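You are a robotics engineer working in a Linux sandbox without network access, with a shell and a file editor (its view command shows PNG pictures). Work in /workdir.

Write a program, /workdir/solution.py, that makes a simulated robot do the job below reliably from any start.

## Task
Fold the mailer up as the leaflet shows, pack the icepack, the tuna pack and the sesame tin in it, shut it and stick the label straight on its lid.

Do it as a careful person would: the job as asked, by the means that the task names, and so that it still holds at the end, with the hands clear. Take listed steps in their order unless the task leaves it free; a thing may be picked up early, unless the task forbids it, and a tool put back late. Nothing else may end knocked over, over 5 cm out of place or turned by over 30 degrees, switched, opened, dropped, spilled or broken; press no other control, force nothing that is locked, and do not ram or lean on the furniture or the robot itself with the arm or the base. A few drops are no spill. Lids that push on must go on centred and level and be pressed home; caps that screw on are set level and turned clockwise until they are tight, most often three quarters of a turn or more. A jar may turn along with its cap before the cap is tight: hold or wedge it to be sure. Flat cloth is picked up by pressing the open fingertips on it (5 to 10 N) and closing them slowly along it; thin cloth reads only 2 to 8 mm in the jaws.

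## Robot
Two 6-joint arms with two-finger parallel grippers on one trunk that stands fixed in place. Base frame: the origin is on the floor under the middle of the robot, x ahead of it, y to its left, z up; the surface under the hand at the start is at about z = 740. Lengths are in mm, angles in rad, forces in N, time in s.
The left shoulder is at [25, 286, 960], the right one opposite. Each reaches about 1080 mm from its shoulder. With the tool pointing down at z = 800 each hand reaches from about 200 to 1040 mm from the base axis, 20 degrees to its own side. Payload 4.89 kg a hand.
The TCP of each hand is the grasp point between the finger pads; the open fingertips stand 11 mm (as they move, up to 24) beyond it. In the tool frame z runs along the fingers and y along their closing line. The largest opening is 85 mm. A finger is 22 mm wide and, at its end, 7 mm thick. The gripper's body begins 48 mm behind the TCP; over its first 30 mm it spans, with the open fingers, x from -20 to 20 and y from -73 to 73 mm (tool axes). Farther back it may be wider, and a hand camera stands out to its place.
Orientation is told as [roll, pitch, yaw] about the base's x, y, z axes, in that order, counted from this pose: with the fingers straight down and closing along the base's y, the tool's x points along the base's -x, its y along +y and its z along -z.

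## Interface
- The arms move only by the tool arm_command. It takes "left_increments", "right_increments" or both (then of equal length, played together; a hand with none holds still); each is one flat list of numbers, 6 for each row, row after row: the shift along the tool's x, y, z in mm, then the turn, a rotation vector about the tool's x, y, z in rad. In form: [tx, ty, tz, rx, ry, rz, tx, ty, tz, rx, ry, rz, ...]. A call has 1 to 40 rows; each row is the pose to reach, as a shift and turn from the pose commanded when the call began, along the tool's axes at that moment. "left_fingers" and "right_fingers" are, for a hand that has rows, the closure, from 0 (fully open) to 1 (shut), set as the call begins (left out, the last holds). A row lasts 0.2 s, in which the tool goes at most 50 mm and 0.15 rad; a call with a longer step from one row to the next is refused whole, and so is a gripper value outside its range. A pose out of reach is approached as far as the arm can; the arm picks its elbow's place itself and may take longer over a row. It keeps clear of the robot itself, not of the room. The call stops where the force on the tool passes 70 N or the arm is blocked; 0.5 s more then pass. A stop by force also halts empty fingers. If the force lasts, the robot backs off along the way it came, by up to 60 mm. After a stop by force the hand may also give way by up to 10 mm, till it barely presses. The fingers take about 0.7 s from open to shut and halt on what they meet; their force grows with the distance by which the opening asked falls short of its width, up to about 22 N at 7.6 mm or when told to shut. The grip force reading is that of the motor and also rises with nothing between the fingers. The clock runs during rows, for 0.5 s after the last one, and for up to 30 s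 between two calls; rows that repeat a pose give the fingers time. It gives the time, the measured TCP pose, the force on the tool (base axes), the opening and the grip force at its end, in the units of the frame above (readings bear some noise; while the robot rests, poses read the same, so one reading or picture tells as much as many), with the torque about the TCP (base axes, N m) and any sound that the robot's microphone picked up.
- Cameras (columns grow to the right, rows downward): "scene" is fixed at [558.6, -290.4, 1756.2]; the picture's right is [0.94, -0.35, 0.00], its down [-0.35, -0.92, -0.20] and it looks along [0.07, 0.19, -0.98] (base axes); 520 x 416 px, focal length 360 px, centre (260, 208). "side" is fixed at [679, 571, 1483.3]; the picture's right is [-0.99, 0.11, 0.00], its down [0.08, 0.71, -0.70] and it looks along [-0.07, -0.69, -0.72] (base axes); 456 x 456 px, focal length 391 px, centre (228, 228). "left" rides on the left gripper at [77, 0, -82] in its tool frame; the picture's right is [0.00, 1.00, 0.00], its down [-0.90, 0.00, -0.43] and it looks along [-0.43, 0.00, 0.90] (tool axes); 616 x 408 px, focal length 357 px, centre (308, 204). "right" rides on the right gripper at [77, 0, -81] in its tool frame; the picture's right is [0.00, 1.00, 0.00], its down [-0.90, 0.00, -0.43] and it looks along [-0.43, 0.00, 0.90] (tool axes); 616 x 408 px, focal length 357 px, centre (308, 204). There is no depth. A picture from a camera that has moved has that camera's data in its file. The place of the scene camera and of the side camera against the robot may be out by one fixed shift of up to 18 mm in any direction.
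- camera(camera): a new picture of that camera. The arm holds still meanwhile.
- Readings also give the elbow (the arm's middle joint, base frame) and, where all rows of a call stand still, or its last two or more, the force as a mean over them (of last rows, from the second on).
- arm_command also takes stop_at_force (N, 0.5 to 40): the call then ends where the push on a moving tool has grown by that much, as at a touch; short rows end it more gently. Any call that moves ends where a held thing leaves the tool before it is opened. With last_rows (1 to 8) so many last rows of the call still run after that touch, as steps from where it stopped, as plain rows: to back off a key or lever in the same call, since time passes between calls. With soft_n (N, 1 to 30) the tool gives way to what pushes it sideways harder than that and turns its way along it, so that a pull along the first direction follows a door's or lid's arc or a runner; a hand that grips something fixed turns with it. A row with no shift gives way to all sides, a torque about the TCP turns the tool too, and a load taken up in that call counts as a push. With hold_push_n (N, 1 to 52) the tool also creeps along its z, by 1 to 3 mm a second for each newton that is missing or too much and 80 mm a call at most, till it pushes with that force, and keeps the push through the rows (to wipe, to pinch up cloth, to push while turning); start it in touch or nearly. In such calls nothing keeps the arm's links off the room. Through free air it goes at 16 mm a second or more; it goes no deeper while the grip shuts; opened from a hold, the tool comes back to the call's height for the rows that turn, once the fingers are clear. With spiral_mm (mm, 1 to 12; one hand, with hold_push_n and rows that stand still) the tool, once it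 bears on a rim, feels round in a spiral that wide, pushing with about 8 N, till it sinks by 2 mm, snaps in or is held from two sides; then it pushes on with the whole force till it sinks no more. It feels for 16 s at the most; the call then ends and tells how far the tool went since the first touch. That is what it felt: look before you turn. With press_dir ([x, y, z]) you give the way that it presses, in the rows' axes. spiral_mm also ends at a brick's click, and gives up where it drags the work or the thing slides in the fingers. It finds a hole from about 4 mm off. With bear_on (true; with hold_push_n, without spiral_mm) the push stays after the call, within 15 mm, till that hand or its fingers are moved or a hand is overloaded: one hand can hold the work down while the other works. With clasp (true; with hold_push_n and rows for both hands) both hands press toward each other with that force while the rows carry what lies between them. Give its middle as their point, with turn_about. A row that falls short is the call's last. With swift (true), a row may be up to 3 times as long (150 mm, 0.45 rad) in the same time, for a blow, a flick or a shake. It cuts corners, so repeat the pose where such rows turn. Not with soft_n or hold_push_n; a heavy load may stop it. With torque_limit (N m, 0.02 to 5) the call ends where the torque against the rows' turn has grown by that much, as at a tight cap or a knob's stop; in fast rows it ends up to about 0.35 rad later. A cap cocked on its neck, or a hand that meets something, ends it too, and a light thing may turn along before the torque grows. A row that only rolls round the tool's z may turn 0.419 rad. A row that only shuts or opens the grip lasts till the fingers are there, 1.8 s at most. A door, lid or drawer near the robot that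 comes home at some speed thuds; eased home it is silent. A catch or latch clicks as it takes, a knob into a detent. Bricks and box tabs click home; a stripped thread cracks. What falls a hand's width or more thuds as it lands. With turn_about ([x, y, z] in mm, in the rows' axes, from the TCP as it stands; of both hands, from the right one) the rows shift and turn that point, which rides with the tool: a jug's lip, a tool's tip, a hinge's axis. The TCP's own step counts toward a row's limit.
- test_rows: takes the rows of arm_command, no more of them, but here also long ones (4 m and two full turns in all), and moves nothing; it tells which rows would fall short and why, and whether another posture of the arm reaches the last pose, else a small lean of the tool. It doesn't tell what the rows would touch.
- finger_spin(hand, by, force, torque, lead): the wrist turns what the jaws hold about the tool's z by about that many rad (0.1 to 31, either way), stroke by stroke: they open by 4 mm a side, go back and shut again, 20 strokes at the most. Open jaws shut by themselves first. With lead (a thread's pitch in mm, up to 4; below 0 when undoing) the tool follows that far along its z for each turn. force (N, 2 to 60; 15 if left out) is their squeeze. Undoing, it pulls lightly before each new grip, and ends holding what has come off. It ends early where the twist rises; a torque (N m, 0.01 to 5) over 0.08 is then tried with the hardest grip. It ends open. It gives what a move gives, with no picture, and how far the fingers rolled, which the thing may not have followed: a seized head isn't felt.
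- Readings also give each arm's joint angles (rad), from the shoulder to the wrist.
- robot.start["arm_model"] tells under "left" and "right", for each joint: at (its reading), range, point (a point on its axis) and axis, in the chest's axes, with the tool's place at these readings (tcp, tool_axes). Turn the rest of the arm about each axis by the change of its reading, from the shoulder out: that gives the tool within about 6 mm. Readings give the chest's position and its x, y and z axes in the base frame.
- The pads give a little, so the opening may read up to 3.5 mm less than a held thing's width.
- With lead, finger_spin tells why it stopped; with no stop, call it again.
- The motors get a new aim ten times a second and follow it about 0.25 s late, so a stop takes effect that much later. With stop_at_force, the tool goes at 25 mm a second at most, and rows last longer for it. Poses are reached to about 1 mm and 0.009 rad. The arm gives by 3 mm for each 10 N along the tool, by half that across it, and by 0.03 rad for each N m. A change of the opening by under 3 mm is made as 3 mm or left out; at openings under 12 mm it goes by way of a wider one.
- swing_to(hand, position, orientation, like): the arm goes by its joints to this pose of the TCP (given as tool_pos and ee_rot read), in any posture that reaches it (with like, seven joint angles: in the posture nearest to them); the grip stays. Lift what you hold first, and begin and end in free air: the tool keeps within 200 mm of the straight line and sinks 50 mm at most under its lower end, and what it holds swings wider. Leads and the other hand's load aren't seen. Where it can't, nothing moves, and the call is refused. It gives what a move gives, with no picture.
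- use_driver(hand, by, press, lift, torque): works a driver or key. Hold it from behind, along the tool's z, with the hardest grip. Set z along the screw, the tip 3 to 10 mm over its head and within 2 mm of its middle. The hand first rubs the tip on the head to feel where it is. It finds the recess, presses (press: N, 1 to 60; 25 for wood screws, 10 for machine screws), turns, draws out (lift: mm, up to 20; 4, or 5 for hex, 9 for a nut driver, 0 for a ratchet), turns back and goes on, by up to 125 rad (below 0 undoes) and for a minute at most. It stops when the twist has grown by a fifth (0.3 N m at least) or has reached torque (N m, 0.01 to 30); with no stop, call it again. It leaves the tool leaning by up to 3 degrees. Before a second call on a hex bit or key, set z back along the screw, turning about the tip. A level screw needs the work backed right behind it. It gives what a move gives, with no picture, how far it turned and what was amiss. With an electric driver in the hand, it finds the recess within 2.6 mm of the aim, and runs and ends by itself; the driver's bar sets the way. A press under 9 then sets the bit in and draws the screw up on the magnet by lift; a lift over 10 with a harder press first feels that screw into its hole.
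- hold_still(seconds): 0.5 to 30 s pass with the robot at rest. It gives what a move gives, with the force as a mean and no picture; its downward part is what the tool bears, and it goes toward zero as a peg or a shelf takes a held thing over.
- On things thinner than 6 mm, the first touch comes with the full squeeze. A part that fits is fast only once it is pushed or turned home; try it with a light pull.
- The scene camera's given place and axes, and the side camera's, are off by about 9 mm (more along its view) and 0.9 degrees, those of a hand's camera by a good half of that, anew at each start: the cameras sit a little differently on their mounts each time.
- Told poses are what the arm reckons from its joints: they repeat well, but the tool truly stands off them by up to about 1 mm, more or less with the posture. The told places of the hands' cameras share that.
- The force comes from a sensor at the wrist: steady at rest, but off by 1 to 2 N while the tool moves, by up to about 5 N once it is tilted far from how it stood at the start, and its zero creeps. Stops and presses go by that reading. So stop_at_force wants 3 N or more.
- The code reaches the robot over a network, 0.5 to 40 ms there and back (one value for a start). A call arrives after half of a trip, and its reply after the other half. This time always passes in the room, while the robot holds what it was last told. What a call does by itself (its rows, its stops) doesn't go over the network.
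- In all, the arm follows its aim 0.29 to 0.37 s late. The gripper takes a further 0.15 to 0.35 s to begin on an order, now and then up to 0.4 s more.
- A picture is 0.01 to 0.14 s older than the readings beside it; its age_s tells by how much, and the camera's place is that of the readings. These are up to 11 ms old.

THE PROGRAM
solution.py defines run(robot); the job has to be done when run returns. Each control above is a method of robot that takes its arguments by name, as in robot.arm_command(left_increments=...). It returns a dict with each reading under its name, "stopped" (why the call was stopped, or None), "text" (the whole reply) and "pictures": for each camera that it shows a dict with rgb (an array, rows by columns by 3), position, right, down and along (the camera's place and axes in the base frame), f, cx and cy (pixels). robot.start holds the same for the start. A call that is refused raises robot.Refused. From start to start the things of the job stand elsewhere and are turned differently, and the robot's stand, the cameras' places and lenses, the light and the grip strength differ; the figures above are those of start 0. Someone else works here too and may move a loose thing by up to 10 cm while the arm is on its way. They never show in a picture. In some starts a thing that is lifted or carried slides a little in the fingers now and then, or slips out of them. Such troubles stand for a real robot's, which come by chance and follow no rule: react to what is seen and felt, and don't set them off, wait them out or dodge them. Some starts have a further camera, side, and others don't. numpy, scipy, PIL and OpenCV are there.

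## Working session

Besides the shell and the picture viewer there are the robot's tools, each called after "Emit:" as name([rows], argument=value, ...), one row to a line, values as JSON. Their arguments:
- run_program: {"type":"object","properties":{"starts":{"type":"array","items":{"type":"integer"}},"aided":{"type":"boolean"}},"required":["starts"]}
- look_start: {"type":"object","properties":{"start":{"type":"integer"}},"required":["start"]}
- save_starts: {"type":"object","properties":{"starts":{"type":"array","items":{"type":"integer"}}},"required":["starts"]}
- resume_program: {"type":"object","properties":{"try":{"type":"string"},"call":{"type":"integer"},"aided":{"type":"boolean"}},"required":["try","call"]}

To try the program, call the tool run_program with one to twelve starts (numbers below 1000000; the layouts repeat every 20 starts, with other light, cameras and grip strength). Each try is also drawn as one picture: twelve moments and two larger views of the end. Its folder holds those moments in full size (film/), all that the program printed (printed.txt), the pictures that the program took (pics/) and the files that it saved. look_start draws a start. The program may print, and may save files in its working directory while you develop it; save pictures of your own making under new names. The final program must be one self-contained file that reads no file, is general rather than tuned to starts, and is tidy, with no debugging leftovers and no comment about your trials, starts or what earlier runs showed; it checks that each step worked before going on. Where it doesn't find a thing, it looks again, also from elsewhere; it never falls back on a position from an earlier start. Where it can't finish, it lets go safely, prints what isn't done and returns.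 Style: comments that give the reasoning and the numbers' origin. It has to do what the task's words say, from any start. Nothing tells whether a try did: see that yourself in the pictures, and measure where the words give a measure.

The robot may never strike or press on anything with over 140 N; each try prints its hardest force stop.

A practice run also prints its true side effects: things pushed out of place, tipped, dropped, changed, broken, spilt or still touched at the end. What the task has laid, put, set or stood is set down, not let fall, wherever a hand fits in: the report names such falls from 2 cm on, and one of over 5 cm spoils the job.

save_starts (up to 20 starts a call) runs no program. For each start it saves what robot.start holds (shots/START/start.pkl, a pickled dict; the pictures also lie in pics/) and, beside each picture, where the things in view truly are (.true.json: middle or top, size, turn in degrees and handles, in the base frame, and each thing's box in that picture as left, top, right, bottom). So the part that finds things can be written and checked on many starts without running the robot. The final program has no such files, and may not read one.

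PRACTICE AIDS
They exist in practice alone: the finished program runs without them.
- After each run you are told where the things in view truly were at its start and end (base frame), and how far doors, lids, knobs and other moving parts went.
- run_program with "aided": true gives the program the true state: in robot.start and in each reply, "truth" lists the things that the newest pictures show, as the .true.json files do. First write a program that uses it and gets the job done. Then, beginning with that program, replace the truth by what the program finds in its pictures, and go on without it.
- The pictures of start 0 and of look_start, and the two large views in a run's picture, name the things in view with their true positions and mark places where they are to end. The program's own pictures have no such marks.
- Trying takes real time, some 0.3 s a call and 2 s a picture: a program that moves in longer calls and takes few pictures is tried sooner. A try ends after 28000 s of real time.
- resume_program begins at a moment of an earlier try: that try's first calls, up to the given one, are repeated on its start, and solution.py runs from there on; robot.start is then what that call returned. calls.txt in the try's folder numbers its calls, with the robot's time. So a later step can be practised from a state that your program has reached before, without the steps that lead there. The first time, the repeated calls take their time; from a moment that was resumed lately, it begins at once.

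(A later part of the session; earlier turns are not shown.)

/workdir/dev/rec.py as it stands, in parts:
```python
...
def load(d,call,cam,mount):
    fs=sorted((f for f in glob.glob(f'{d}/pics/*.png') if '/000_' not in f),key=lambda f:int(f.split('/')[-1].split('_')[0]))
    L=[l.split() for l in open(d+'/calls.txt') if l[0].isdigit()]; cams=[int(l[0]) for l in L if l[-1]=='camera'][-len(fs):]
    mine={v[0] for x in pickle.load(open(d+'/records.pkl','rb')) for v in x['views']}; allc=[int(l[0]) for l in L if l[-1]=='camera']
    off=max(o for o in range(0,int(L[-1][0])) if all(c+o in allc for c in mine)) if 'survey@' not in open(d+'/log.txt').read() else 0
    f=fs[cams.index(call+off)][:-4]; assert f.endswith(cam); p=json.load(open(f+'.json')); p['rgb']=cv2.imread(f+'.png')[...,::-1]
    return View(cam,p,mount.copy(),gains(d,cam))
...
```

```bash
cd /workdir && cmp solution.py tmp/final_072.py && for d in runs/072_* runs/073_*; do cmp solution.py $d/solution.py; done; echo files-same; python3 - <<'EOF'
import glob,json,cv2,numpy as np
ims=[]
for d in sorted(glob.glob('runs/072_*')+glob.glob('runs/073_*')):
    fs=sorted((f for f in glob.glob(d+'/pics/*.json') if '/000_' not in f and 'true' not in f),key=lambda f:int(f.split('/')[-1].split('_')[0]))
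    P=[(f,json.load(open(f))) for f in fs]
    hov=sum(1 for f,p in P if f.endswith('left.json') and p['position'][2]<930)
    print(d,len(fs),'close looks before a pick:',hov)
    im=cv2.imread(fs[-1][:-5]+'.png')[20:330,130:490].copy(); cv2.putText(im,d[-3:],(5,25),0,0.8,(255,255,255),2); ims.append(im)
cv2.imwrite('tmp/o.png',np.vstack([np.hstack(ims[:5]),np.hstack(ims[5:])]))
EOF
grep -nE "#|\"\"\"" solution.py | grep -iE "\b(start [0-9]|starts|trial|tried|run [0-9]|earlier|practice|debug)" ; awk 'length>120' solution.py | wc -l
```

```text
files-same
runs/072_start603 77 close looks before a pick: 3
runs/072_start605 83 close looks before a pick: 3
runs/072_start606 83 close looks before a pick: 3
runs/072_start617 86 close looks before a pick: 3
runs/072_start622 80 close looks before a pick: 3
runs/073_start607 83 close looks before a pick: 3
runs/073_start610 80 close looks before a pick: 3
runs/073_start614 86 close looks before a pick: 3
runs/073_start618 74 close looks before a pick: 3
runs/073_start619 85 close looks before a pick: 3
925:            # After a stop or a push the tracked command can be wrong; a second go starts from the readings.
0
```

View /workdir/tmp/o.png

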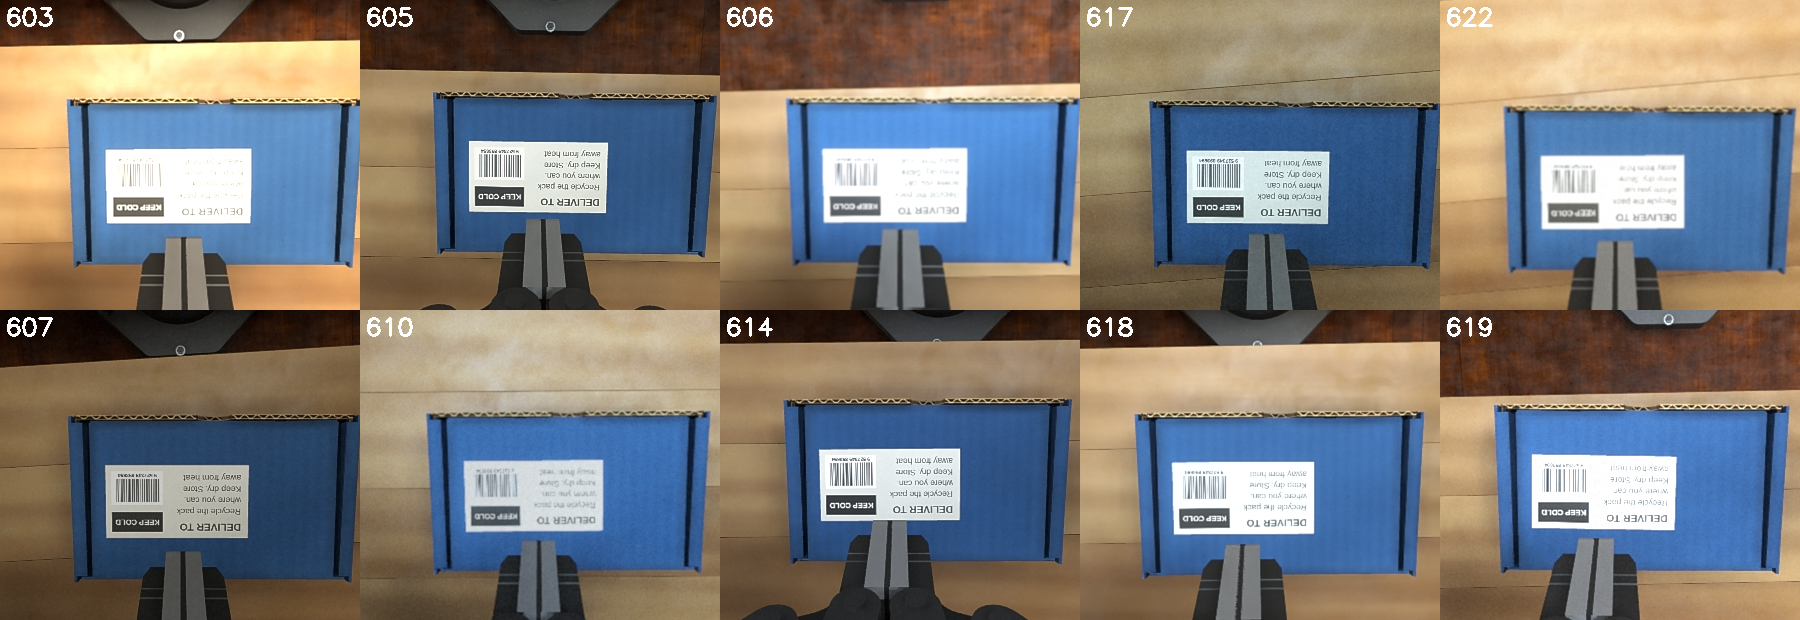

